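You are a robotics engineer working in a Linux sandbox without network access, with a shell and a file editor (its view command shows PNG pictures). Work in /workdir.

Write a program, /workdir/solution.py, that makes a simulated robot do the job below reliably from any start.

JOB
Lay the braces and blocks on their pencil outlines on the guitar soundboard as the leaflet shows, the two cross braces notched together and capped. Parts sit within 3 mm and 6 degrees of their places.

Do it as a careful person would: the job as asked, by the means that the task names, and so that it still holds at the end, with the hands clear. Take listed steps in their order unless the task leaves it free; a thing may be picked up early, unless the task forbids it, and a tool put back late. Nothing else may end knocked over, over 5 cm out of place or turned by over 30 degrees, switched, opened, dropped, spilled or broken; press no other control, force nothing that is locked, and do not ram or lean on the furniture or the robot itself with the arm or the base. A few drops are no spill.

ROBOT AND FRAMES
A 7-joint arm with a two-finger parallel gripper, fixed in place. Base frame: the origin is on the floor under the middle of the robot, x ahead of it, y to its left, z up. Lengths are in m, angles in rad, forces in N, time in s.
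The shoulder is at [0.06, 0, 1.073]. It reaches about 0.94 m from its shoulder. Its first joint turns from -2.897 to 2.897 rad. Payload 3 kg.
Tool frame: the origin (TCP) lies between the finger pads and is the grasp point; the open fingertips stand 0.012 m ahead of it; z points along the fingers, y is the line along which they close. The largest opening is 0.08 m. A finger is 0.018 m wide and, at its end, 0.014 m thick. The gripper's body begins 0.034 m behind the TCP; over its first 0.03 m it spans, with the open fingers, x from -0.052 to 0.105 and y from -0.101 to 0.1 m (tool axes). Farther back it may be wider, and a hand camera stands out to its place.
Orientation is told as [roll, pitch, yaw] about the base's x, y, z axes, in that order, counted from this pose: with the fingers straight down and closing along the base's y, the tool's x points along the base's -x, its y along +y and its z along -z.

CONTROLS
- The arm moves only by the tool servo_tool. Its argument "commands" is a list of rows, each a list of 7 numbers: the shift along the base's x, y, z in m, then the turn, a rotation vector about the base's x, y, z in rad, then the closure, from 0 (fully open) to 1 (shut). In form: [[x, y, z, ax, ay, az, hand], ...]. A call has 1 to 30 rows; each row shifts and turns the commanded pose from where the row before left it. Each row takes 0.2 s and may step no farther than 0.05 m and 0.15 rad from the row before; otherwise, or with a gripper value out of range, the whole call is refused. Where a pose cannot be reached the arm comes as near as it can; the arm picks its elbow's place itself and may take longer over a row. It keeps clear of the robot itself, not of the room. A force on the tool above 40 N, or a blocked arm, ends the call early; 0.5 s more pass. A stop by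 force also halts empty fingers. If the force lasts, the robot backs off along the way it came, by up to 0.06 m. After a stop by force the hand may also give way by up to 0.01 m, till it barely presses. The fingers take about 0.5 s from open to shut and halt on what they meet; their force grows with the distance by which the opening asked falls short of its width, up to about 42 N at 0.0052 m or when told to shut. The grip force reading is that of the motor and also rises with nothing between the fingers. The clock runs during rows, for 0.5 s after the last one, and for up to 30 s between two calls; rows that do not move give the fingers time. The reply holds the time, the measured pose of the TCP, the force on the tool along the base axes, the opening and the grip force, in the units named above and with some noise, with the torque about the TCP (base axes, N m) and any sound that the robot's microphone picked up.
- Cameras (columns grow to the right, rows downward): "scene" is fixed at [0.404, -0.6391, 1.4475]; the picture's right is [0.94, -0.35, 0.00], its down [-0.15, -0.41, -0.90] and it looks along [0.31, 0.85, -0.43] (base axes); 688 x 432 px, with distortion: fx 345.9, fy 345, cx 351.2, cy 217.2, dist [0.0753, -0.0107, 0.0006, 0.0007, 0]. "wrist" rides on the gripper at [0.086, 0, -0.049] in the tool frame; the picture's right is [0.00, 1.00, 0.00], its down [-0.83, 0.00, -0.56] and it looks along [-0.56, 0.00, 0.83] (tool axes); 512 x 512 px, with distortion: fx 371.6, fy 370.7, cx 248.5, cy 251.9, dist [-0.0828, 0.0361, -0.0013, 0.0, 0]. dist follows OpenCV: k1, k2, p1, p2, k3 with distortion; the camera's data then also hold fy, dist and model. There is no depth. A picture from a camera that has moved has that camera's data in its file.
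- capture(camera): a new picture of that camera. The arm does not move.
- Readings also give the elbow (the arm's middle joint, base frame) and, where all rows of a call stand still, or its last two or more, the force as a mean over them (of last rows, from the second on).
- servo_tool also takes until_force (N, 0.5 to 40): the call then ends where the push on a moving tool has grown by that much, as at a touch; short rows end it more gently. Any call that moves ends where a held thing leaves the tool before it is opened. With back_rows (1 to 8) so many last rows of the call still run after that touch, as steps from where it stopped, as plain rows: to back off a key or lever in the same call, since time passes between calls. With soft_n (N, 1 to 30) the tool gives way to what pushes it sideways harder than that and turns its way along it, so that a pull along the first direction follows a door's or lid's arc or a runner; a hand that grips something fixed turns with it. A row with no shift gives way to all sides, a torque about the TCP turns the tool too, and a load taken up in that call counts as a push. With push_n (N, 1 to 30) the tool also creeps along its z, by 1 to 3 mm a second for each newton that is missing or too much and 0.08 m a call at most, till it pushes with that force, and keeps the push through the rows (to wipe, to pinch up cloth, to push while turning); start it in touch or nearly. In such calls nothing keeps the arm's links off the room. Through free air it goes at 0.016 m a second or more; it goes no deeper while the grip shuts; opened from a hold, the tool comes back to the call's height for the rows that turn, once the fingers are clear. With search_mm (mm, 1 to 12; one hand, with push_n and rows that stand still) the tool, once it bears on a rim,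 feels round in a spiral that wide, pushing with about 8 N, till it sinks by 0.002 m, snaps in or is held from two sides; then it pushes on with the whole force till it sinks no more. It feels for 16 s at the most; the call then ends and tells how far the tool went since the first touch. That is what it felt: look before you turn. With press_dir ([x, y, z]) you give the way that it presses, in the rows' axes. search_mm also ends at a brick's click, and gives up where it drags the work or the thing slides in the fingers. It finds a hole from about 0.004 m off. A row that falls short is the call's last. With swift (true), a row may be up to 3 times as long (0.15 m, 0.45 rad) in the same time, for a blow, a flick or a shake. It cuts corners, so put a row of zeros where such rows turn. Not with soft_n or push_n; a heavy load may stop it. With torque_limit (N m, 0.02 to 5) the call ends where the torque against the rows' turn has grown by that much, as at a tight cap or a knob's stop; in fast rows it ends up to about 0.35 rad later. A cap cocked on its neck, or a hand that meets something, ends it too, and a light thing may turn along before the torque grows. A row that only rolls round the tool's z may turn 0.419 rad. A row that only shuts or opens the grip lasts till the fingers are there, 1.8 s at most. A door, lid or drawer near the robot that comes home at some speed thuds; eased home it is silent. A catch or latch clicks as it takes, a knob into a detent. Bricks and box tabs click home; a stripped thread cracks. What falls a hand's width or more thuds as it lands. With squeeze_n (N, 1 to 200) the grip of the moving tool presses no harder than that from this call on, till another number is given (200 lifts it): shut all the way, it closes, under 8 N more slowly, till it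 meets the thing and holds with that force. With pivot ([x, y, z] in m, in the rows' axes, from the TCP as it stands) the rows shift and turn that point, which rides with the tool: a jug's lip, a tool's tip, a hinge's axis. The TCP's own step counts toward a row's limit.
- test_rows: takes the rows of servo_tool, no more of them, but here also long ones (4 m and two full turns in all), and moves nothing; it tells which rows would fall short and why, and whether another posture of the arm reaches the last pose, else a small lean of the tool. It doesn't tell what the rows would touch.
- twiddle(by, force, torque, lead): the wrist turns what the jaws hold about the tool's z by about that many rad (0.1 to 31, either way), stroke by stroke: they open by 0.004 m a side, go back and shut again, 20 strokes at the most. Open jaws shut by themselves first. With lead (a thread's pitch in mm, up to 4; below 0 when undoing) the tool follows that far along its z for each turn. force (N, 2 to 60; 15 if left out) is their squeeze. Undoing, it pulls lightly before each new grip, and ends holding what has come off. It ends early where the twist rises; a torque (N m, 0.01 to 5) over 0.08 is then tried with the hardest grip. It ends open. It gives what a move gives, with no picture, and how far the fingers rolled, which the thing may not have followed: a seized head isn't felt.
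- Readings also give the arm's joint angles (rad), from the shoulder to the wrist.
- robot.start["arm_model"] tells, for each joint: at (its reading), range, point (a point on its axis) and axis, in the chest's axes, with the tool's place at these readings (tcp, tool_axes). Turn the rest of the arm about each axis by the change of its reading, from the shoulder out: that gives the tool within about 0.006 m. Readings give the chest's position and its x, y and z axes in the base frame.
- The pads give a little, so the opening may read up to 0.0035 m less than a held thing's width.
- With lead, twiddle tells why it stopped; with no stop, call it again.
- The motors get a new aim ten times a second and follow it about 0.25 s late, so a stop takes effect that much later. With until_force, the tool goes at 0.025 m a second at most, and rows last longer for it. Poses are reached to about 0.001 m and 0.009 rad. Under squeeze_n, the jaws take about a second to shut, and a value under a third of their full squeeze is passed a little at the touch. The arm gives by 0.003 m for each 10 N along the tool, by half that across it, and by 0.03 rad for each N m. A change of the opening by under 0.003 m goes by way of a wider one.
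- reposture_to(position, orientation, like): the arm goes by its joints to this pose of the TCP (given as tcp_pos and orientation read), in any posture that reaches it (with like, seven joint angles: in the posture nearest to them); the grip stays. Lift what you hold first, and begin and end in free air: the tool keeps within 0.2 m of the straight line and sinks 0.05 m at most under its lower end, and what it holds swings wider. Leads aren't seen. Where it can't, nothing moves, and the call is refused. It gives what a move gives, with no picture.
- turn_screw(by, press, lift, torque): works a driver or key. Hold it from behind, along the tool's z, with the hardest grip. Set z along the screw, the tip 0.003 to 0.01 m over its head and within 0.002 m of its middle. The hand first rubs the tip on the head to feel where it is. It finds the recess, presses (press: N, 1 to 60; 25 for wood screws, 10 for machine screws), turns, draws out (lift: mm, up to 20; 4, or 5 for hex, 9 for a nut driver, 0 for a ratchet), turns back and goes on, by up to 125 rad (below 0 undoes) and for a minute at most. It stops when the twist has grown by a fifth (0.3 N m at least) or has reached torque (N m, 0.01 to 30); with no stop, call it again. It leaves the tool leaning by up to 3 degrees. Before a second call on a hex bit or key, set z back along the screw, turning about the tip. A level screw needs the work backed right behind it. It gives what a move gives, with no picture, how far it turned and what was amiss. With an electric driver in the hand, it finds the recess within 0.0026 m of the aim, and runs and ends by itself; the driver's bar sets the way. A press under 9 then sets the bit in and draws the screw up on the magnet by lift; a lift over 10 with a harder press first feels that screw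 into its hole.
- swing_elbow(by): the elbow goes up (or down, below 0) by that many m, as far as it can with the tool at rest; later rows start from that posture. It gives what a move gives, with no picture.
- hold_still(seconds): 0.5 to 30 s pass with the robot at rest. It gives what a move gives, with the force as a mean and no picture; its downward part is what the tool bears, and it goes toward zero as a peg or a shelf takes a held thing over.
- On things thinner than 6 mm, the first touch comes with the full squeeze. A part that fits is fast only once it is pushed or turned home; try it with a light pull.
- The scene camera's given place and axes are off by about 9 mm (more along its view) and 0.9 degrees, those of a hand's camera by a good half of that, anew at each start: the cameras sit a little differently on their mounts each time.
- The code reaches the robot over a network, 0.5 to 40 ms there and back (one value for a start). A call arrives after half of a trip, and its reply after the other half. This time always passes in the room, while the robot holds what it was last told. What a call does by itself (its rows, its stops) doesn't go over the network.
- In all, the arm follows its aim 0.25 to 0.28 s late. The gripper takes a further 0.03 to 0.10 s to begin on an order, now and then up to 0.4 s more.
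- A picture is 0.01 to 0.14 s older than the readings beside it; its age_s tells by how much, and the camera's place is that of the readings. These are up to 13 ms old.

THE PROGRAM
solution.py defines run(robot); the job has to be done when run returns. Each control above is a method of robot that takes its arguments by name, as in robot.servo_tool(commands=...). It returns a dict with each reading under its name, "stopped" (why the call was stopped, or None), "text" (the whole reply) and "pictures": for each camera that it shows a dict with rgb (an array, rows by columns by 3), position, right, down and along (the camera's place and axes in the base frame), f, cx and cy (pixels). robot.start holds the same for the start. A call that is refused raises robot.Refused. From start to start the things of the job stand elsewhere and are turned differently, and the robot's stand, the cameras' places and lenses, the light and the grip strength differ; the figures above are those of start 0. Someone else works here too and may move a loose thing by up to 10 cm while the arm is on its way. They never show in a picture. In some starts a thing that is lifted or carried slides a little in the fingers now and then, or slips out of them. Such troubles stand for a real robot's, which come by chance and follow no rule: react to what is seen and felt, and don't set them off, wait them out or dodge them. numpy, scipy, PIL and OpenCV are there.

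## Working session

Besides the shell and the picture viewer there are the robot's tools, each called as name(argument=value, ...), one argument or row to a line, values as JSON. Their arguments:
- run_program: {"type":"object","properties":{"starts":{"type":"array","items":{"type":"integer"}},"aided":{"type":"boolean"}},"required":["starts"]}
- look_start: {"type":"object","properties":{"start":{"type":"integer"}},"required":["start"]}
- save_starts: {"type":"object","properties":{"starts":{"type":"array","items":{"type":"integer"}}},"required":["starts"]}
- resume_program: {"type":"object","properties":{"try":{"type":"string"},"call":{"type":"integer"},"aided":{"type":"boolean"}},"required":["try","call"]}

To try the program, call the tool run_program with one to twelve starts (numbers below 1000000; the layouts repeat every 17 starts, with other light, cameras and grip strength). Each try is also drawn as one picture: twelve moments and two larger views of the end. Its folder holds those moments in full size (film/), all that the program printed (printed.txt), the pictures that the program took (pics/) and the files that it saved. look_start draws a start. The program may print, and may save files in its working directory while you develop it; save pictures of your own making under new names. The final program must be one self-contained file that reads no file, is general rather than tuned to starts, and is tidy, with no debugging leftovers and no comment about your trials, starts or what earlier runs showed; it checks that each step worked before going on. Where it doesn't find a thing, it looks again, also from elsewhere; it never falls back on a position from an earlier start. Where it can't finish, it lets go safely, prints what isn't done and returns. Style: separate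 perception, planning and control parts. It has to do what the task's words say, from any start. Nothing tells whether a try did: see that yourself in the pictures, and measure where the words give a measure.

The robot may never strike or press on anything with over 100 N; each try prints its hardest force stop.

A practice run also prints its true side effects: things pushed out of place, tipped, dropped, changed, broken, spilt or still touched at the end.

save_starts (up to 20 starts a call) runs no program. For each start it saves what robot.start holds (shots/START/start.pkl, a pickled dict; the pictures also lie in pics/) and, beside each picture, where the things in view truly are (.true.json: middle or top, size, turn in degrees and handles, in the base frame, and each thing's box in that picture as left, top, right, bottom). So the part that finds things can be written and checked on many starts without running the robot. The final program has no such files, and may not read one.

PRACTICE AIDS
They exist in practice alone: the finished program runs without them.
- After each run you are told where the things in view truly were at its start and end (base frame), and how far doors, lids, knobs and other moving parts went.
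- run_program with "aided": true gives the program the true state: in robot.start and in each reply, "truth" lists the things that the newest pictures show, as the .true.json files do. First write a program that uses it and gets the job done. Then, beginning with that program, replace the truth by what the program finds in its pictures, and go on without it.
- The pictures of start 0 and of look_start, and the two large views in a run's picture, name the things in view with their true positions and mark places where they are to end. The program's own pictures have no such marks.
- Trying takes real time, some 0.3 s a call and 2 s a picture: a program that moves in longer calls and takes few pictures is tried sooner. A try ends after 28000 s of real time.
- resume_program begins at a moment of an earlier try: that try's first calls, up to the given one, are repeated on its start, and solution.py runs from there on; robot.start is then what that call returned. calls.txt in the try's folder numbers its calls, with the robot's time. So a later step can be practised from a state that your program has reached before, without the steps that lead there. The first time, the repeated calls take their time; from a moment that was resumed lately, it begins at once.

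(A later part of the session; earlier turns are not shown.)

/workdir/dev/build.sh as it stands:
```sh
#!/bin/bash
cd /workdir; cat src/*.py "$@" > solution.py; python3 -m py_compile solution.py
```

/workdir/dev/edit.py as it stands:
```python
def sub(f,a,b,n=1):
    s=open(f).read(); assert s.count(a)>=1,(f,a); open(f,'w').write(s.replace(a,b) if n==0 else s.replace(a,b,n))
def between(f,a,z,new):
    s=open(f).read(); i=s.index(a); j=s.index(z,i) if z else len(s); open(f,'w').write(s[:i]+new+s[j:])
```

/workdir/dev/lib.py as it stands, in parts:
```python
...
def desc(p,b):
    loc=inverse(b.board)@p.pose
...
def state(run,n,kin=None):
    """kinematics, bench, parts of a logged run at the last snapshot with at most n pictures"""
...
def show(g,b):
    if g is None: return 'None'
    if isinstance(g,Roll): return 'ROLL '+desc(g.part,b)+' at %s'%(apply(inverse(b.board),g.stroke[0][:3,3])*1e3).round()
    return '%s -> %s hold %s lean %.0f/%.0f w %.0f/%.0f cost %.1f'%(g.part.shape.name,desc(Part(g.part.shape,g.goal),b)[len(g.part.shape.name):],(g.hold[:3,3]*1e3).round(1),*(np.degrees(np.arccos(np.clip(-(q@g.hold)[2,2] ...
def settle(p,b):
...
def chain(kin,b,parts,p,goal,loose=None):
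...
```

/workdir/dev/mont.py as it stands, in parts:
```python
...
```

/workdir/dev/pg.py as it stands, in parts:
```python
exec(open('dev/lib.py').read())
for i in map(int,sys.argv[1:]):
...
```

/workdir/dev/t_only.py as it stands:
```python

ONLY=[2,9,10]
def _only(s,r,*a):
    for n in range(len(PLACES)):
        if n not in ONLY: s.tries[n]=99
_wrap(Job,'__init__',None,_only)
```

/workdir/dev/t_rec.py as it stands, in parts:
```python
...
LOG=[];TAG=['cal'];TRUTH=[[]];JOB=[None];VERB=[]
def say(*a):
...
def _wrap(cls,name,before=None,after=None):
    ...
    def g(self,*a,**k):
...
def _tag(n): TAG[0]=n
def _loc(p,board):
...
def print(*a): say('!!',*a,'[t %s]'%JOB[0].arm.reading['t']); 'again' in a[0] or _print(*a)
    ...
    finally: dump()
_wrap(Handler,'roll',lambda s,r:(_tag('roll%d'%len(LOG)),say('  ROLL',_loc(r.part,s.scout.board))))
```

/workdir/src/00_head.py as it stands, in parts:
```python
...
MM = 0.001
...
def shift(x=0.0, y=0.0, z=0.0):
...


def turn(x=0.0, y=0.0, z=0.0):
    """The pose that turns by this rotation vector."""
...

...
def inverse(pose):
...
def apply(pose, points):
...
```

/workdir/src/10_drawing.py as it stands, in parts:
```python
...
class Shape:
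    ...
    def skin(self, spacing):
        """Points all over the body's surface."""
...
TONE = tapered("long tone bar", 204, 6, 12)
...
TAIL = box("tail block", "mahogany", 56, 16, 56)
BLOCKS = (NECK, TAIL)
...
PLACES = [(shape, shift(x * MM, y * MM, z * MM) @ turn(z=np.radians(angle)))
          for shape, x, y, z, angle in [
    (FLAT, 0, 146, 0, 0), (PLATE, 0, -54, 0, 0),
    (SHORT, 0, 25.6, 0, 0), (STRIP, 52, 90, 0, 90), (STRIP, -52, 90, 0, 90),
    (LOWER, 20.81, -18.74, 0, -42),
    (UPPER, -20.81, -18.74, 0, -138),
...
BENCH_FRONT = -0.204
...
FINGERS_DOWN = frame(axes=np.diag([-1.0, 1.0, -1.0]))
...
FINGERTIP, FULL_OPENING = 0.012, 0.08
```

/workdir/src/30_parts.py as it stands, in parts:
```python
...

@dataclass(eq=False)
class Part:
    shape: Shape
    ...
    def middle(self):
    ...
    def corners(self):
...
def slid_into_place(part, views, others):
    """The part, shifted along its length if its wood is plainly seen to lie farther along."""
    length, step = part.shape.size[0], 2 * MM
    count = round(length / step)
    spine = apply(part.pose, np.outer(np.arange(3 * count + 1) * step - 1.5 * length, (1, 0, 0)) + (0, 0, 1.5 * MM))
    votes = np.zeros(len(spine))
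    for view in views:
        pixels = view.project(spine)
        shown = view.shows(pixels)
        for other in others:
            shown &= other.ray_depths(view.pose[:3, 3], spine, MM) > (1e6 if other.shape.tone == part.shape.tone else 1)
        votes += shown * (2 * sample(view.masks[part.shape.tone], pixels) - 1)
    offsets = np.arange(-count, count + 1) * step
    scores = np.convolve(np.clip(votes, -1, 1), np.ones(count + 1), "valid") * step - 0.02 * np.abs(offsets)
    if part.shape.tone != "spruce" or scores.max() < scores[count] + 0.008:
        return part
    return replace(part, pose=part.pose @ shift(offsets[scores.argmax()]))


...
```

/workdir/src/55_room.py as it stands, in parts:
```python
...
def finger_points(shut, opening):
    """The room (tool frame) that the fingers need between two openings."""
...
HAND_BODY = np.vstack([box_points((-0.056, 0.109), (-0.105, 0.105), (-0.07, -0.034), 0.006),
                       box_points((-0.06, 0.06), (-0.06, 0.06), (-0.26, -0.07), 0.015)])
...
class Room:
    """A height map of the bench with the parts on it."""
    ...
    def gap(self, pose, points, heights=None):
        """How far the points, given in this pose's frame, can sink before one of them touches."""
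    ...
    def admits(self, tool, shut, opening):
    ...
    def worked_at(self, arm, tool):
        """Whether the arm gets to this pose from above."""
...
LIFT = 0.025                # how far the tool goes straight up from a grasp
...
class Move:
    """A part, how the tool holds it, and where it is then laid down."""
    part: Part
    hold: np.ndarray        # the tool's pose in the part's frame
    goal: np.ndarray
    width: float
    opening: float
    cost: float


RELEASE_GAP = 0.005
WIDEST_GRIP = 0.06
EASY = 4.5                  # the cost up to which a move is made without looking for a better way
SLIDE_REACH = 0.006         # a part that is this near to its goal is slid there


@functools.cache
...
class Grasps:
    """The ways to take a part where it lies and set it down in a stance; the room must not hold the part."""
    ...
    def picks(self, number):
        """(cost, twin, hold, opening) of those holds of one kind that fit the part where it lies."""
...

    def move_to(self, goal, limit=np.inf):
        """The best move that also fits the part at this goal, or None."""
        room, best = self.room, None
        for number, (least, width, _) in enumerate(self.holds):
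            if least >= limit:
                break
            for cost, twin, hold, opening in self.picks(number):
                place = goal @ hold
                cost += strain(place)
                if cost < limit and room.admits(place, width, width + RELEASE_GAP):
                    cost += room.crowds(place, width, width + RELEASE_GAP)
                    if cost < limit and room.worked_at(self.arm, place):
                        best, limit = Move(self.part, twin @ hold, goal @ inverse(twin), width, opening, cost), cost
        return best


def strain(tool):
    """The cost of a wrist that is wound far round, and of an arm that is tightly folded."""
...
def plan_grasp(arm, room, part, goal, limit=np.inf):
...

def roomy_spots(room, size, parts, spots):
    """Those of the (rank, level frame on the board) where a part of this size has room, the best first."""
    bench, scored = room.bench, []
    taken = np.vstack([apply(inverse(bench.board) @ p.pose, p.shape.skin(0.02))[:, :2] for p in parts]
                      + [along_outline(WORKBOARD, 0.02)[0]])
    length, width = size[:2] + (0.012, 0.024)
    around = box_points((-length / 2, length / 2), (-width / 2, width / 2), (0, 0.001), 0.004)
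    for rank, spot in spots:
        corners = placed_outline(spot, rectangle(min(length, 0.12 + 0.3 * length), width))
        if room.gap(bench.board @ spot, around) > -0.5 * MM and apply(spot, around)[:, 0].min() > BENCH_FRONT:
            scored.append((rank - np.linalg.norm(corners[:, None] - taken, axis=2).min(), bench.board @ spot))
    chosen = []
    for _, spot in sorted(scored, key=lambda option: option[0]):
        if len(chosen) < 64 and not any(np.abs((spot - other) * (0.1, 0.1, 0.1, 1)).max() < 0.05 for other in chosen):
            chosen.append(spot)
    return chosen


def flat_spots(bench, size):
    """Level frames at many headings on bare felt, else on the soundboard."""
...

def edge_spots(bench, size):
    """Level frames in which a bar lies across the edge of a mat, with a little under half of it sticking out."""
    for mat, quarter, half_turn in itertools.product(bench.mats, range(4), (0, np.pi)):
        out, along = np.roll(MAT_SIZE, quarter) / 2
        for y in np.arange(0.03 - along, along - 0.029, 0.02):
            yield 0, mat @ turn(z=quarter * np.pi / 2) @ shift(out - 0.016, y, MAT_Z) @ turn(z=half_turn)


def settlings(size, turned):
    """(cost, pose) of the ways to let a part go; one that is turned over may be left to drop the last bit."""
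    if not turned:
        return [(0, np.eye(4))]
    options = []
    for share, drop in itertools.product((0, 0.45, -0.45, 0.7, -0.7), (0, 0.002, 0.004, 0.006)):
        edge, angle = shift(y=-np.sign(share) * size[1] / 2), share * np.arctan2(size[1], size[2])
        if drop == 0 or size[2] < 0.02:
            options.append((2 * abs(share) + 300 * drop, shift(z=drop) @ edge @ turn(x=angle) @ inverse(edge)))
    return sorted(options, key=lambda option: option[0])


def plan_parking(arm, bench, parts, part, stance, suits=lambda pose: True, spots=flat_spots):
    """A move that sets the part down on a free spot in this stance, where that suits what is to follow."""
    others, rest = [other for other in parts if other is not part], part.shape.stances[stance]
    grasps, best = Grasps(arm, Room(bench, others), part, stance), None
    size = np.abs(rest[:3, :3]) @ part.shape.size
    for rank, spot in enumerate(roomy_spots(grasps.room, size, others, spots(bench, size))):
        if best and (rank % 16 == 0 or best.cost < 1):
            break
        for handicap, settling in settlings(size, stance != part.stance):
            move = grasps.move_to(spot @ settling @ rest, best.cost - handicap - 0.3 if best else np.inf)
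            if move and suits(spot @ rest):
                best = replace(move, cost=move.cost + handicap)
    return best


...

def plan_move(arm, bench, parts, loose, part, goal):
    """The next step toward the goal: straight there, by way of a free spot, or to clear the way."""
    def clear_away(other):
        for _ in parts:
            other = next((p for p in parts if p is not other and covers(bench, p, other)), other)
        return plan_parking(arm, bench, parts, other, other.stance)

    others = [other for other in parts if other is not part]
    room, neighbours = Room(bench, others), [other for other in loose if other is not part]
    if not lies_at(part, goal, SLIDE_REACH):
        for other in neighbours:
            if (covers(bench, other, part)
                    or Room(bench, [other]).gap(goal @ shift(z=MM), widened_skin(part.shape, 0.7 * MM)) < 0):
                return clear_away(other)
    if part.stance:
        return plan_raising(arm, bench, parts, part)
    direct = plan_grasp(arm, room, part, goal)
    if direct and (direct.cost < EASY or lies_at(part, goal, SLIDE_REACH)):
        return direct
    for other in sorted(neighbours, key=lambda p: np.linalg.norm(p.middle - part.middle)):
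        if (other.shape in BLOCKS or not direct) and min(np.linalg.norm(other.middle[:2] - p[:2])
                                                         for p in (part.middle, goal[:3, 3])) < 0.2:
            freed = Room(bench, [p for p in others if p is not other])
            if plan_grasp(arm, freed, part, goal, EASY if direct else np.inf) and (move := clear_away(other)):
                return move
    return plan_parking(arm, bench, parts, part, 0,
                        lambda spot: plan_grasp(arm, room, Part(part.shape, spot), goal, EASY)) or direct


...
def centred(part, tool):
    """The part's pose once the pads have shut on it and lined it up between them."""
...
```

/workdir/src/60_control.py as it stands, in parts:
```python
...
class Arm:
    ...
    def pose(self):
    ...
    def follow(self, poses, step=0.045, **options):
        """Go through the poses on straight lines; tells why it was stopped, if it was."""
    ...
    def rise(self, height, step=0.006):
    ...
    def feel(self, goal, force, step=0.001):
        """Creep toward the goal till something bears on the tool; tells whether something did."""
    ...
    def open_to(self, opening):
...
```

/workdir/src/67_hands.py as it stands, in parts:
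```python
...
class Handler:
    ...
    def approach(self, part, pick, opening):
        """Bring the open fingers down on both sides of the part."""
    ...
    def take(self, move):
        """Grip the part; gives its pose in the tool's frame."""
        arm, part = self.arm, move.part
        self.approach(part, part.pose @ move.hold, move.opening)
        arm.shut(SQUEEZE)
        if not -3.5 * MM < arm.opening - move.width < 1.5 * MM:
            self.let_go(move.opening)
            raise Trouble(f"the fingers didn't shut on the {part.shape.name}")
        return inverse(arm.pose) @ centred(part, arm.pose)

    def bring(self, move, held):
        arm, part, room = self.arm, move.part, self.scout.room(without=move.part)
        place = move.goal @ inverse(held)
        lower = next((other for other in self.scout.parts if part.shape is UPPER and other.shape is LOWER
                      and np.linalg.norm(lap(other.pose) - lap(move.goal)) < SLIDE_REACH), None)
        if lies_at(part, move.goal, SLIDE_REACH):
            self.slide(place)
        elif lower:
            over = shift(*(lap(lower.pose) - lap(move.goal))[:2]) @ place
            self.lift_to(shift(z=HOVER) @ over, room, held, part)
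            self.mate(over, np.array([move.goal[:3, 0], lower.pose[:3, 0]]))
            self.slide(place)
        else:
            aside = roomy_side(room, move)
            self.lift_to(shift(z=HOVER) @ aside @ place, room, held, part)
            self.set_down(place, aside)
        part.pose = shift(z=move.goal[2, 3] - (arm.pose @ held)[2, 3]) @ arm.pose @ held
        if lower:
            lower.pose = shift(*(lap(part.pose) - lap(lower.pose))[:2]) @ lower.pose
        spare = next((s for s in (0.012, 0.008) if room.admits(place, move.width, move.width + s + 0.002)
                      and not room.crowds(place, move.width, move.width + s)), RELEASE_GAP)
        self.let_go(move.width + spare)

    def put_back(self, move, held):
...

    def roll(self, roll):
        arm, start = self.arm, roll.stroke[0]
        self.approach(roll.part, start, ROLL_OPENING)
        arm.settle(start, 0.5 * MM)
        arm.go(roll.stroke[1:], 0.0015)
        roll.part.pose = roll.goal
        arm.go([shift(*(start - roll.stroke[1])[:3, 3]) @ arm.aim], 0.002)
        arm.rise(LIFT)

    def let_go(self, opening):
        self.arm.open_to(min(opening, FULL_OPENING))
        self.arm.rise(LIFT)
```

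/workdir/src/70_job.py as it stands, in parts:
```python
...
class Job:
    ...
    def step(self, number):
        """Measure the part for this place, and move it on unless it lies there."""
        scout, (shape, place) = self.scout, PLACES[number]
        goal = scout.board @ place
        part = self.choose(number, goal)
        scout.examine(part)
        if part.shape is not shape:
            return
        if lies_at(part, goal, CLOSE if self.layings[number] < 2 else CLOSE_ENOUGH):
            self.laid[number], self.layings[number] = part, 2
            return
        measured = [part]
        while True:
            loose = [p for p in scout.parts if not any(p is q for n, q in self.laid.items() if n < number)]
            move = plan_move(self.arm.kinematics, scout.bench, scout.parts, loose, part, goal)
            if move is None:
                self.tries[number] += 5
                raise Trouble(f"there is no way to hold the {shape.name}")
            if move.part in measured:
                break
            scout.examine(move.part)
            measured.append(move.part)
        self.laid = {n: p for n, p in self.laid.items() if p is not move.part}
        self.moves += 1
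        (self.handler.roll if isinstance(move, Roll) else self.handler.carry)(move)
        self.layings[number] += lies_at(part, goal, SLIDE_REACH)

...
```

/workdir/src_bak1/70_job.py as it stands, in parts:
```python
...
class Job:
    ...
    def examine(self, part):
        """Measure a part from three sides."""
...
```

View /workdir/v/a.png

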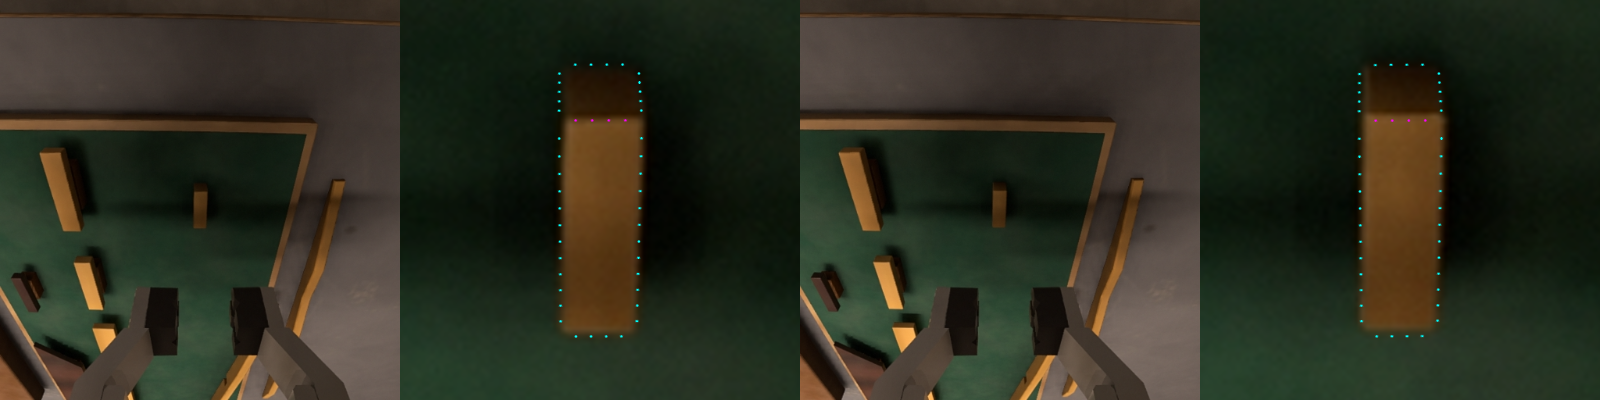

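```bash
cd /workdir && cat > /tmp/e.py <<'EOF'
exec(open('/workdir/dev/edit.py').read())
f='src/30_parts.py'
sub(f,"""    spine = apply(part.pose, np.outer(np.arange(3 * count + 1) * step - 1.5 * length, (1, 0, 0)) + (0, 0, 1.5 * MM))
""","""    ends = part.shape.corners[np.abs(part.shape.corners[:, 0]) > 0.49 * length]
    spine = apply(part.pose, np.outer(np.arange(3 * count + 1) * step - 1.5 * length, (1, 0, 0)) + (0, 0, ends[:, 2].max() - MM))
""")
f='src/55_room.py'
sub(f,"""    opening: float
    cost: float
""","""    opening: float
    cost: float
    askew: float = 0.0      # how far the pads have to roll the part as they shut on it
    support: Part = None    # the block that it is laid on

    @property
    def pick(self):
        axis = shift(*self.part.shape.middle)
        return self.part.pose @ axis @ turn(x=self.askew) @ inverse(axis) @ self.hold
""")
between(f,"def edge_spots","def settlings","")
sub(f,"def plan_parking(arm, bench, parts, part, stance, suits=lambda pose: True, spots=flat_spots):","def plan_parking(arm, bench, parts, part, stance, suits=lambda pose: True):")
sub(f,"enumerate(roomy_spots(grasps.room, size, others, spots(bench, size)))","enumerate(roomy_spots(grasps.room, size, others))")
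sub(f,'''def roomy_spots(room, size, parts, spots):
    """Those of the (rank, level frame on the board) where a part of this size has room, the best first."""''','''def roomy_spots(room, size, parts):
    """Level frames where a part of this size has room, the best first."""''')
sub(f,"    for rank, spot in spots:\n","    for rank, spot in flat_spots(bench, size):\n")
between(f,"@dataclass\nclass Roll:","def plan_move(",'''SIDE_OPENING = 0.05


def side_grips(arm, room, part):
    """Grips from the side on a fallen bar that lies high up, the flattest first; their goal is left open."""
    size = part.shape.size
    for askew, offset, facing in itertools.product(np.radians((25, 30, 35, 40)), (0.032, -0.032, 0.045, -0.045), (0, np.pi)):
        hold = shift(offset, 0, FINGERTIP + 0.5 * MM) @ turn(z=facing) @ FINGERS_DOWN
        move = Move(part, hold, None, size[1], SIDE_OPENING, 1.0, -np.sign(part.pose[2, 1]) * askew)
        if room.admits(shift(z=-2 * MM) @ move.pick, size[1], SIDE_OPENING) and room.worked_at(arm, move.pick):
            yield move


def plan_side_grip(arm, bench, others, part):
    """The move that takes a fallen bar from the top of a block and stands it on a free spot."""
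    room = Room(bench, others)
    for move in itertools.islice(side_grips(arm, room, part), 4):
        for spot in roomy_spots(room, part.shape.size, others):
            move.goal = shift(z=3 * MM) @ spot @ turn(x=move.askew - np.sign(move.askew) * np.radians(20))
            place = move.goal @ move.hold
            if strain(place) < 0.3 and room.admits(shift(z=2 * MM) @ place, move.width, 0.03) and room.worked_at(arm, place):
                return move
    return None


def plan_perching(arm, bench, others, part, block, grasps):
    """The move that lays a fallen bar across the top of a block, where it can be gripped from the side."""
    room, stance = Room(bench, [p for p in others if p.shape is not block.shape] + [block]), part.shape.stances[part.stance]
    balanced = shift(z=block.shape.size[2]) @ shift(-(apply(stance, part.shape.skin(0.001)))[:, 0].mean()) @ stance
    options = []
    for heading in np.radians((90, -90, 65, -65, 115, -115)):
        goal = block.pose @ turn(z=heading) @ balanced
        if (grip := next(side_grips(arm, room, Part(part.shape, goal)), None)) and (move := grasps.move_to(goal)):
            options.append(replace(move, cost=move.cost + 10 * abs(grip.askew) + abs(np.cos(heading)), support=block))
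    return min(options, key=lambda move: move.cost, default=None)


def plan_raising(arm, bench, parts, part):
    """The next step in standing a fallen part up.

    A short part is turned in the hand, held by its ends.  A long bar goes on top of a block,
    where there is room for the hand to grip it from the side.
    """
    def turning(pose):
        lying = Part(part.shape, pose)
        return plan_parking(arm, bench, others + [lying], lying, int(part.shape.stances[part.stance][2, 2] < 0))

    others = [other for other in parts if other is not part]
    if part.shape.size[0] < WIDEST_GRIP:
        move = turning(part.pose)
        return replace(move, part=part) if move else plan_parking(arm, bench, parts, part, part.stance, turning)
    if move := plan_side_grip(arm, bench, others, part):
        return move
    grasps = Grasps(arm, Room(bench, others), part, part.stance)
    if not grasps.any():
        return None
    blocks = sorted((p for p in others if p.shape in BLOCKS), key=lambda p: (p.stance, p.shape is TAIL))
    for block in blocks:
        if block.pose[2, 2] ** 2 > 0.999 and (move := plan_perching(arm, bench, others, part, upright(block), grasps)):
            return replace(move, support=block)
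    for block in blocks:
        if move := plan_parking(arm, bench, parts, block, 0,
                                lambda pose: plan_perching(arm, bench, others, part, Part(block.shape, pose), grasps)):
            return move
    return None


def upright(part):
    return Part(part.shape, max((part.pose @ twin for twin in part.shape.twins), key=lambda pose: pose[2, 2]))


@dataclass
class Drag:
    """A part that the fingers don't get round, and a stroke of the shut fingertips that pulls it into the open."""
    part: Part
    start: np.ndarray
    end: np.ndarray
    goal: np.ndarray
    support = None


def plan_drag(arm, bench, parts, part):
    """Pull the part along its length, or swing one of its ends aside."""
    room, alone = Room(bench, [other for other in parts if other is not part]), Room(bench, [part])
    axes, length, fingers = part.level, part.shape.size[0], finger_points(0, 0)
    for distance, side, end in itertools.product((0.02, 0.035, 0.055), (1, -1), (1, -1, 0)):
        far_end = axes @ shift(-end * length / 2)
        motions = [far_end @ turn(z=side * way / length) @ inverse(far_end) if end else shift(*side * way * axes[:3, 0])
                   for way in np.linspace(0, distance, 7)]
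        moved = Part(part.shape, motions[-1] @ part.pose)
        if (apply(room.to_board, moved.middle)[0] < BENCH_FRONT + 0.012
                or min(room.gap(motion @ part.pose, part.shape.skin(0.003)) for motion in motions) < -2 * MM
                or not Grasps(arm, room, moved, part.stance).any(EASY)):
            continue
        for aside, quarter in itertools.product((0, 0.004, -0.004, 0.007, -0.007), (0, 2, 1, 3)):
            tool = axes @ shift(end * (length / 2 + 0.004 - 0.006 * (quarter % 2)), aside) @ turn(z=quarter * np.pi / 2) @ FINGERS_DOWN
            start = shift(z=-alone.gap(tool, fingers)) @ tool
            if all(room.admits(motion @ start, 0, 0.002) for motion in motions) and room.worked_at(arm, start):
                return Drag(part, start, motions[-1] @ start, moved.pose)
    return None


''')
sub(f,'''    def move_to(self, goal, limit=np.inf):''','''    def any(self, limit=np.inf):
        """Whether the part can be taken at all, or at a cost under this limit."""
        return any(pick[0] < limit for number, (least, _, _) in enumerate(self.holds) if least < limit
                   for pick in self.picks(number))

    def move_to(self, goal, limit=np.inf):''')
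sub(f,"        return plan_parking(arm, bench, parts, other, other.stance)\n","        return plan_parking(arm, bench, parts, other, other.stance) or plan_drag(arm, bench, parts, other)\n")
sub(f,"        return plan_raising(arm, bench, parts, part)\n","        return plan_raising(arm, bench, parts, part) or plan_drag(arm, bench, parts, part)\n")
sub(f,'''    return plan_parking(arm, bench, parts, part, 0,
                        lambda spot: plan_grasp(arm, room, Part(part.shape, spot), goal, EASY)) or direct
''','''    return (plan_parking(arm, bench, parts, part, 0, lambda spot: plan_grasp(arm, room, Part(part.shape, spot), goal, EASY))
            or direct or plan_drag(arm, bench, parts, part))
''')
f='src/67_hands.py'
sub(f,"self.approach(part, part.pose @ move.hold, move.opening)","self.approach(part, move.pick, move.opening)")
sub(f,'''        if not -3.5 * MM < arm.opening - move.width < 1.5 * MM:''','''        widest = np.hypot(*part.shape.size[1:]) if move.askew else move.width
        if not move.width - 3.5 * MM < arm.opening < widest + 1.5 * MM:''')
sub(f,"        return inverse(arm.pose) @ centred(part, arm.pose)\n","        return inverse(move.hold) if move.askew else inverse(arm.pose) @ centred(part, arm.pose)\n")
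between(f,"    def roll(self, roll):","    def let_go",'''    def drag(self, drag):
        arm = self.arm
        self.approach(drag.part, shift(z=0.003) @ drag.start, 0)
        if arm.feel(shift(z=-0.003) @ drag.start, 2.5):
            arm.follow([shift(*(drag.end - drag.start)[:3, 3]) @ arm.aim], 0.002, push_n=4)
            drag.part.pose = drag.goal
        arm.rise(LIFT)
        arm.open_to(FULL_OPENING)

''')
f='src/70_job.py'
sub(f,'''            if move.part in measured:
                break
            scout.examine(move.part)
            measured.append(move.part)
''','''            unmeasured = [p for p in (move.part, move.support) if p and p not in measured]
            if not unmeasured:
                break
            scout.examine(unmeasured[0])
            measured.append(unmeasured[0])
''')
sub(f,"(self.handler.roll if isinstance(move, Roll) else self.handler.carry)(move)","(self.handler.drag if isinstance(move, Drag) else self.handler.carry)(move)")
f='dev/t_rec.py'
between(f,"_wrap(Handler,'roll'",None,"_wrap(Handler,'drag',lambda s,r:(_tag('drag%d'%len(LOG)),say('  DRAG',_loc(r.part,s.scout.board),'->',_loc(Part(r.part.shape,r.goal),s.scout.board))))\n")
f='dev/lib.py'
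sub(f,"if isinstance(g,Roll): return 'ROLL '+desc(g.part,b)+' at %s'%(apply(inverse(b.board),g.stroke[0][:3,3])*1e3).round()","if isinstance(g,Drag): return 'DRAG '+desc(g.part,b)+' at %s to %s'%tuple((apply(inverse(b.board),q[:3,3])*1e3).round(1) for q in (g.start,g.end))")
sub(f,"g.width*1e3,g.opening*1e3,g.cost)","g.width*1e3,g.opening*1e3,g.cost)+(' askew %.0f'%np.degrees(g.askew) if g.askew else '')")
EOF
python3 /tmp/e.py && cat > /tmp/a.py <<'EOF'
exec(open('/workdir/dev/lib.py').read())
R,kin,b,parts=state('runs/014_start1',46)
p=min((q for q in parts if q.shape is TONE),key=lambda q:q.middle[2]); print(desc(p,b))
chain(kin,b,parts,p,b.board@PLACES[9][1])
R,kin,b,parts=state('runs/014_start7',44)
p=min((q for q in parts if q.shape is TONE),key=lambda q:q.middle[2]); print(desc(p,b),[desc(q,b) for q in parts if q.shape in BLOCKS])
chain(kin,b,parts,p,b.board@PLACES[10][1])
EOF
python3 /tmp/a.py
```

```text
long tone bar [-175.6 -147.6  -18. ] up [0. 0. 1.]
    DRAG long tone bar [-175.6 -147.6  -18. ] up [0. 0. 1.] at [-175.  -247.6   -5.4] to [-194.8 -246.7   -5.4] 11.6s
    long tone bar ->  [  11.  -114.9    6. ] up [0. 0. 1.] hold [-2.1  0.  15.4] lean 10/10 w 6/18 cost 1.3 1.8s
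long tone bar [-191.3 -349.6  -21. ] up [-0. -1.  0.] ['neck block [  -4.1 -508.3    4. ] up [ 0. -0.  1.]', 'tail block [ -72.3 -507.6    4. ] up [0. 0. 1.]']
    neck block ->  [ -87.8 -382.5   16. ] up [0. 0. 1.] hold [ 0.  0. 45.] lean 0/0 w 28/40 cost 0.2 3.2s
    long tone bar ->  [ -88.  -382.4   47. ] up [ 0. -1.  0.] hold [ 40. -10.   6.] lean 0/0 w 12/24 cost 9.3 0.9s
    long tone bar ->  [ -88.  -382.4   47. ] up [ 0. -1.  0.] hold [ -0.  -11.2   6. ] lean 0/0 w 12/24 cost 7.1 2.2s
    long tone bar ->  [ -88.  -382.4   47. ] up [ 0. -1.  0.] hold [ -0.  -11.2   6. ] lean 0/0 w 12/24 cost 7.1 2.2s
    long tone bar ->  [ -88.  -382.4   47. ] up [ 0. -1.  0.] hold [ -0.  -11.2   6. ] lean 0/0 w 12/24 cost 7.1 2.0s
    long tone bar ->  [ -88.  -382.4   47. ] up [ 0. -1.  0.] hold [ -0.  -11.2   6. ] lean 0/0 w 12/24 cost 7.1 1.4s
```

```bash
cd /workdir && cat > /tmp/a.py <<'EOF'
exec(open('/workdir/dev/lib.py').read())
R,kin,b,parts=state('runs/014_start7',44)
p=min((q for q in parts if q.shape is TONE),key=lambda q:q.middle[2])
goal=b.board@PLACES[10][1]
for k in range(2):
    g=plan_move(kin,b,parts,parts,p,goal); g.part.pose=g.goal
others=[q for q in parts if q is not p]; room=Room(b,others)
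ms=list(side_grips(kin,room,p)); print([(np.degrees(m.askew),m.hold[0,3]) for m in ms])
m=ms[0]; sp=roomy_spots(room,p.shape.size,others); print(len(sp))
for spot in sp[:10]:
    m.goal=shift(z=3*MM)@spot@turn(x=m.askew-np.sign(m.askew)*np.radians(20)); place=m.goal@m.hold
    print(strain(place),room.gap(place,finger_points(m.width,0.03)),room.gap(place,HAND_BODY),room.worked_at(kin,place),place[:3,2], m.pick[:3,2])
EOF
python3 /tmp/a.py
```

```text
[(np.float64(35.0), np.float64(0.045)), (np.float64(40.0), np.float64(0.045))]
16
0.3137649825152656 -0.004411017858174191 -0.017143115417727933 False [-0.183  0.183 -0.966] [-0.345  0.743 -0.574]
0.007622012836932302 -0.019467340922965617 0.0009742177394485158 True [ 0.183 -0.183 -0.966] [-0.345  0.743 -0.574]
0.003748079315322783 -0.004411017858174191 -0.0005355600236495242 True [ 0.183 -0.183 -0.966] [-0.345  0.743 -0.574]
0.304682665657762 -0.004411017858174191 0.010780654613727769 False [-0.183  0.183 -0.966] [-0.345  0.743 -0.574]
0.0005478023582250358 -0.004411017858174191 0.003993773265644589 True [ 0.183 -0.183 -0.966] [-0.345  0.743 -0.574]
0.3070124301849083 -0.004411017858174191 0.007761099087531696 False [-0.183  0.183 -0.966] [-0.345  0.743 -0.574]
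0.1982695273316574 -0.017409025561746703 0.013270863476188178 True [-0.183  0.183 -0.966] [-0.345  0.743 -0.574]
0.12552677806079723 -0.004411017858174191 0.023858876882424843 True [ 0.183 -0.183 -0.966] [-0.345  0.743 -0.574]
0.20508043723702182 -0.017409025561746703 0.013270854191156771 True [-0.183  0.183 -0.966] [-0.345  0.743 -0.574]
0.11676505407432783 -0.006127545312436271 0.023858876882424843 True [ 0.183 -0.183 -0.966] [-0.345  0.743 -0.574]
```

```bash
cd /workdir && cat > /tmp/e.py <<'EOF'
exec(open('/workdir/dev/edit.py').read())
f='src/55_room.py'
between(f,"        for spot in roomy_spots(room, part.shape.size, others):\n            move.goal","def plan_perching",'''        past_upright = turn(x=move.askew - np.sign(move.askew) * np.radians(22))
        for spot in roomy_spots(room, part.shape.size, others):
            move.goal = shift(z=5 * MM) @ spot @ past_upright
            place = move.goal @ move.hold
            if strain(place) < 0.3 and room.admits(shift(z=2 * MM) @ place, move.width, 0.024) and room.worked_at(arm, place):
                return move
    return None


''')
f='src/67_hands.py'
sub(f,"        self.let_go(move.width + spare)\n","        self.let_go(max(move.width, arm.opening) + spare)\n")
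EOF
python3 /tmp/e.py; cat > /tmp/a.py <<'EOF'
exec(open('/workdir/dev/lib.py').read())
R,kin,b,parts=state('runs/014_start7',44)
p=min((q for q in parts if q.shape is TONE),key=lambda q:q.middle[2]); print(desc(p,b),[desc(q,b) for q in parts if q.shape in BLOCKS])
chain(kin,b,parts,p,b.board@PLACES[10][1])
EOF
python3 /tmp/a.py
```

```text
long tone bar [-191.3 -349.6  -21. ] up [-0. -1.  0.] ['neck block [  -4.1 -508.3    4. ] up [ 0. -0.  1.]', 'tail block [ -72.3 -507.6    4. ] up [0. 0. 1.]']
    neck block ->  [ -87.8 -382.5   16. ] up [0. 0. 1.] hold [ 0.  0. 45.] lean 0/0 w 28/40 cost 0.2 3.7s
    long tone bar ->  [ -88.  -382.4   47. ] up [ 0. -1.  0.] hold [ 40. -10.   6.] lean 0/0 w 12/24 cost 9.3 1.0s
    long tone bar ->  [   2.2 -321.2   -1.2] up [0.   0.22 0.97] hold [45.   0.  12.5] lean 90/13 w 6/50 cost 1.0 askew 35 1.2s
    long tone bar ->  [ -17. -148.    6.] up [0. 0. 1.] hold [-2.1  0.  15.4] lean 10/10 w 6/18 cost 1.2 1.6s
```

```bash
cd /workdir && sed -i 's/ONLY=.*/ONLY=[9,10]/' dev/t_only.py && sed -i 's/        if n not in ONLY: s.tries\[n\]=99/        s.tries[n]=TRIES-9 if n in ONLY else 99/' dev/t_only.py && dev/build.sh dev/t_rec.py dev/t_only.py
```

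```text
(no output)
```

run_program(
  starts=[7,1,24,18],
  aided=true,
)

```text
start 7: the program ran to its end; ended at 746 s after 540 calls; force stops 0; side effects: none; picture: runs/015_start7/film.png
truly, at the start (base frame, m): rosewood bridge plate middle [0.329, 0.622, 0.762], turned -45.0 degrees; wide flat brace middle [0.286, 0.643, 0.762], turned 45.0 degrees; soundhole strip middle [0.192, 0.55, 0.763], turned 45.0 degrees; soundhole strip middle [0.143, 0.501, 0.763], turned 45.0 degrees; short soundhole block middle [0.344, 0.22, 0.744], turned 74.0 degrees; lower cross brace middle [0.11, 0.723, 0.748], turned 26.0 degrees; upper cross brace middle [0.186, 0.648, 0.759], turned 39.0 degrees; rosewood lap cap middle [0.233, 0.526, 0.762], turned 45.0 degrees; thick upper bar middle [0.798, 0.11, 0.76], turned 45.0 degrees; long tone bar middle [0.769, 0.139, 0.758], turned 45.0 degrees; long tone bar middle [0.569, -0.013, 0.743], turned -39.0 degrees; neck block middle [0.814, 0.006, 0.768], turned 20.0 degrees; tail block middle [0.765, -0.041, 0.768], turned -113.0 degrees; finger brace middle [0.747, 0.253, 0.757], turned 45.0 degrees; finger brace middle [0.69, 0.197, 0.757], turned 45.0 degrees; finger brace middle [0.634, 0.14, 0.757], turned 45.0 degrees
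truly, at the end (base frame, m): rosewood bridge plate middle [0.329, 0.622, 0.762], turned -45.0 degrees; wide flat brace middle [0.286, 0.643, 0.762], turned 45.0 degrees; soundhole strip middle [0.192, 0.55, 0.763], turned 45.0 degrees; soundhole strip middle [0.143, 0.501, 0.763], turned 45.0 degrees; short soundhole block middle [0.344, 0.22, 0.744], turned 74.0 degrees; lower cross brace middle [0.11, 0.723, 0.748], turned 26.0 degrees; upper cross brace middle [0.186, 0.648, 0.759], turned 39.0 degrees; rosewood lap cap middle [0.233, 0.526, 0.762], turned 45.0 degrees; thick upper bar middle [0.798, 0.11, 0.76], turned 45.0 degrees; long tone bar middle [0.546, 0.296, 0.77], turned 33.0 degrees; long tone bar middle [0.665, 0.037, 0.811], turned 25.0 degrees; neck block middle [0.666, 0.037, 0.78], turned 0.0 degrees; tail block middle [0.765, -0.041, 0.768], turned -113.0 degrees; finger brace middle [0.747, 0.253, 0.757], turned 45.0 degrees; finger brace middle [0.69, 0.197, 0.757], turned 45.0 degrees; finger brace middle [0.634, 0.14, 0.757], turned 45.0 degrees
Not laid: wide flat brace, bridge plate, short soundhole block, soundhole strip, soundhole strip, lower cross brace, upper cross brace, lap cap, thick upper bar, long tone bar, finger brace, finger brace, finger brace, finger brace, neck block, tail block
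tries [99, 99, 99, 99, 99, 99, 99, 99, 99, 17, 24, 99, 99, 99, 99, 99, 99] pics 104

start 1: the program ran to its end; ended at 322 s after 227 calls; force stops 0; side effects: none; picture: runs/015_start1/film.png
truly, at the start (base frame, m): rosewood bridge plate middle [0.572, 0.207, 0.762], turned -90.0 degrees; wide flat brace middle [0.557, 0.253, 0.762], turned 0.0 degrees; soundhole strip middle [0.425, 0.253, 0.763], turned 0.0 degrees; soundhole strip middle [0.355, 0.253, 0.763], turned 0.0 degrees; short soundhole block middle [0.301, -0.049, 0.744], turned -129.0 degrees; lower cross brace middle [0.508, 0.403, 0.748], turned -179.0 degrees; upper cross brace middle [0.605, 0.35, 0.759], turned -11.0 degrees; rosewood lap cap middle [0.437, 0.207, 0.762], turned 0.0 degrees; thick upper bar middle [0.542, -0.487, 0.76], turned 0.0 degrees; long tone bar middle [0.542, -0.445, 0.758], turned 0.0 degrees; long tone bar middle [0.309, -0.209, 0.746], turned 90.0 degrees; neck block middle [0.35, -0.458, 0.78], turned 89.0 degrees; tail block middle [0.703, -0.386, 0.768], turned -65.0 degrees; finger brace middle [0.607, -0.349, 0.757], turned 0.0 degrees; finger brace middle [0.527, -0.349, 0.757], turned 0.0 degrees; finger brace middle [0.447, -0.349, 0.757], turned 0.0 degrees
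truly, at the end (base frame, m): rosewood bridge plate middle [0.572, 0.207, 0.762], turned -90.0 degrees; wide flat brace middle [0.557, 0.253, 0.762], turned 0.0 degrees; soundhole strip middle [0.425, 0.253, 0.763], turned 0.0 degrees; soundhole strip middle [0.355, 0.253, 0.763], turned 0.0 degrees; short soundhole block middle [0.301, -0.049, 0.744], turned -129.0 degrees; lower cross brace middle [0.508, 0.403, 0.748], turned -179.0 degrees; upper cross brace middle [0.605, 0.35, 0.759], turned -11.0 degrees; rosewood lap cap middle [0.437, 0.207, 0.762], turned 0.0 degrees; thick upper bar middle [0.542, -0.487, 0.76], turned 0.0 degrees; long tone bar middle [0.468, -0.21, 0.77], turned -15.0 degrees; long tone bar middle [0.496, -0.177, 0.77], turned 168.0 degrees; neck block middle [0.35, -0.458, 0.78], turned 89.0 degrees; tail block middle [0.703, -0.386, 0.768], turned -65.0 degrees; finger brace middle [0.607, -0.349, 0.757], turned 0.0 degrees; finger brace middle [0.527, -0.349, 0.757], turned 0.0 degrees; finger brace middle [0.447, -0.349, 0.757], turned 0.0 degrees
Not laid: wide flat brace, bridge plate, short soundhole block, soundhole strip, soundhole strip, lower cross brace, upper cross brace, lap cap, thick upper bar, finger brace, finger brace, finger brace, finger brace, neck block, tail block
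tries [99, 99, 99, 99, 99, 99, 99, 99, 99, 18, 17, 99, 99, 99, 99, 99, 99] pics 51

start 24: the program ran to its end; ended at 744 s after 534 calls; force stops 0; side effects: none; picture: runs/015_start24/film.png
truly, at the start (base frame, m): rosewood bridge plate middle [0.329, 0.622, 0.762], turned -45.0 degrees; wide flat brace middle [0.286, 0.643, 0.762], turned 45.0 degrees; soundhole strip middle [0.192, 0.55, 0.763], turned 45.0 degrees; soundhole strip middle [0.143, 0.501, 0.763], turned 45.0 degrees; short soundhole block middle [0.344, 0.22, 0.744], turned 74.0 degrees; lower cross brace middle [0.11, 0.723, 0.748], turned 26.0 degrees; upper cross brace middle [0.186, 0.648, 0.759], turned 39.0 degrees; rosewood lap cap middle [0.233, 0.526, 0.762], turned 45.0 degrees; thick upper bar middle [0.798, 0.11, 0.76], turned 45.0 degrees; long tone bar middle [0.769, 0.139, 0.758], turned 45.0 degrees; long tone bar middle [0.569, -0.013, 0.743], turned -39.0 degrees; neck block middle [0.814, 0.006, 0.768], turned 20.0 degrees; tail block middle [0.765, -0.041, 0.768], turned -113.0 degrees; finger brace middle [0.747, 0.253, 0.757], turned 45.0 degrees; finger brace middle [0.69, 0.197, 0.757], turned 45.0 degrees; finger brace middle [0.634, 0.14, 0.757], turned 45.0 degrees
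truly, at the end (base frame, m): rosewood bridge plate middle [0.329, 0.622, 0.762], turned -45.0 degrees; wide flat brace middle [0.286, 0.643, 0.762], turned 45.0 degrees; soundhole strip middle [0.192, 0.55, 0.763], turned 45.0 degrees; soundhole strip middle [0.143, 0.501, 0.763], turned 45.0 degrees; short soundhole block middle [0.344, 0.22, 0.744], turned 74.0 degrees; lower cross brace middle [0.11, 0.723, 0.748], turned 26.0 degrees; upper cross brace middle [0.186, 0.648, 0.759], turned 39.0 degrees; thick upper bar middle [0.798, 0.11, 0.76], turned 45.0 degrees; long tone bar middle [0.546, 0.296, 0.77], turned 33.0 degrees; long tone bar middle [0.666, 0.037, 0.811], turned 25.0 degrees; neck block middle [0.666, 0.038, 0.78], turned 0.0 degrees; tail block middle [0.765, -0.041, 0.768], turned -113.0 degrees; finger brace middle [0.747, 0.253, 0.757], turned 45.0 degrees; finger brace middle [0.69, 0.197, 0.757], turned 45.0 degrees; finger brace middle [0.634, 0.14, 0.757], turned 45.0 degrees; finger brace middle [0.577, 0.083, 0.757], turned 45.0 degrees
Not laid: wide flat brace, bridge plate, short soundhole block, soundhole strip, soundhole strip, lower cross brace, upper cross brace, lap cap, thick upper bar, long tone bar, finger brace, finger brace, finger brace, finger brace, neck block, tail block
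tries [99, 99, 99, 99, 99, 99, 99, 99, 99, 17, 24, 99, 99, 99, 99, 99, 99] pics 104

start 18: the program ran to its end; ended at 322 s after 237 calls; force stops 0; side effects: none; picture: runs/015_start18/film.png
truly, at the start (base frame, m): rosewood bridge plate middle [0.572, 0.207, 0.762], turned -90.0 degrees; wide flat brace middle [0.557, 0.253, 0.762], turned 0.0 degrees; soundhole strip middle [0.425, 0.253, 0.763], turned 0.0 degrees; soundhole strip middle [0.355, 0.253, 0.763], turned 0.0 degrees; short soundhole block middle [0.301, -0.049, 0.744], turned -129.0 degrees; lower cross brace middle [0.508, 0.403, 0.748], turned -179.0 degrees; upper cross brace middle [0.605, 0.35, 0.759], turned -11.0 degrees; rosewood lap cap middle [0.437, 0.207, 0.762], turned 0.0 degrees; thick upper bar middle [0.542, -0.487, 0.76], turned 0.0 degrees; long tone bar middle [0.542, -0.445, 0.758], turned 0.0 degrees; long tone bar middle [0.309, -0.209, 0.746], turned 90.0 degrees; neck block middle [0.35, -0.458, 0.78], turned 89.0 degrees; tail block middle [0.703, -0.386, 0.768], turned -65.0 degrees; finger brace middle [0.607, -0.349, 0.757], turned 0.0 degrees; finger brace middle [0.527, -0.349, 0.757], turned 0.0 degrees; finger brace middle [0.447, -0.349, 0.757], turned 0.0 degrees
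truly, at the end (base frame, m): rosewood bridge plate middle [0.572, 0.207, 0.762], turned -90.0 degrees; wide flat brace middle [0.557, 0.253, 0.762], turned 0.0 degrees; soundhole strip middle [0.425, 0.253, 0.763], turned 0.0 degrees; soundhole strip middle [0.355, 0.253, 0.763], turned 0.0 degrees; short soundhole block middle [0.301, -0.049, 0.744], turned -129.0 degrees; lower cross brace middle [0.508, 0.403, 0.748], turned -179.0 degrees; upper cross brace middle [0.605, 0.35, 0.759], turned -11.0 degrees; rosewood lap cap middle [0.437, 0.207, 0.762], turned 0.0 degrees; thick upper bar middle [0.542, -0.487, 0.76], turned 0.0 degrees; long tone bar middle [0.468, -0.21, 0.77], turned -15.0 degrees; long tone bar middle [0.496, -0.176, 0.77], turned 167.0 degrees; neck block middle [0.35, -0.458, 0.78], turned 89.0 degrees; tail block middle [0.703, -0.386, 0.768], turned -65.0 degrees; finger brace middle [0.607, -0.349, 0.757], turned 0.0 degrees; finger brace middle [0.527, -0.349, 0.757], turned 0.0 degrees; finger brace middle [0.447, -0.349, 0.757], turned 0.0 degrees
Not laid: wide flat brace, bridge plate, short soundhole block, soundhole strip, soundhole strip, lower cross brace, upper cross brace, lap cap, thick upper bar, finger brace, finger brace, finger brace, finger brace, neck block, tail block
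tries [99, 99, 99, 99, 99, 99, 99, 99, 99, 18, 17, 99, 99, 99, 99, 99, 99] pics 51
```

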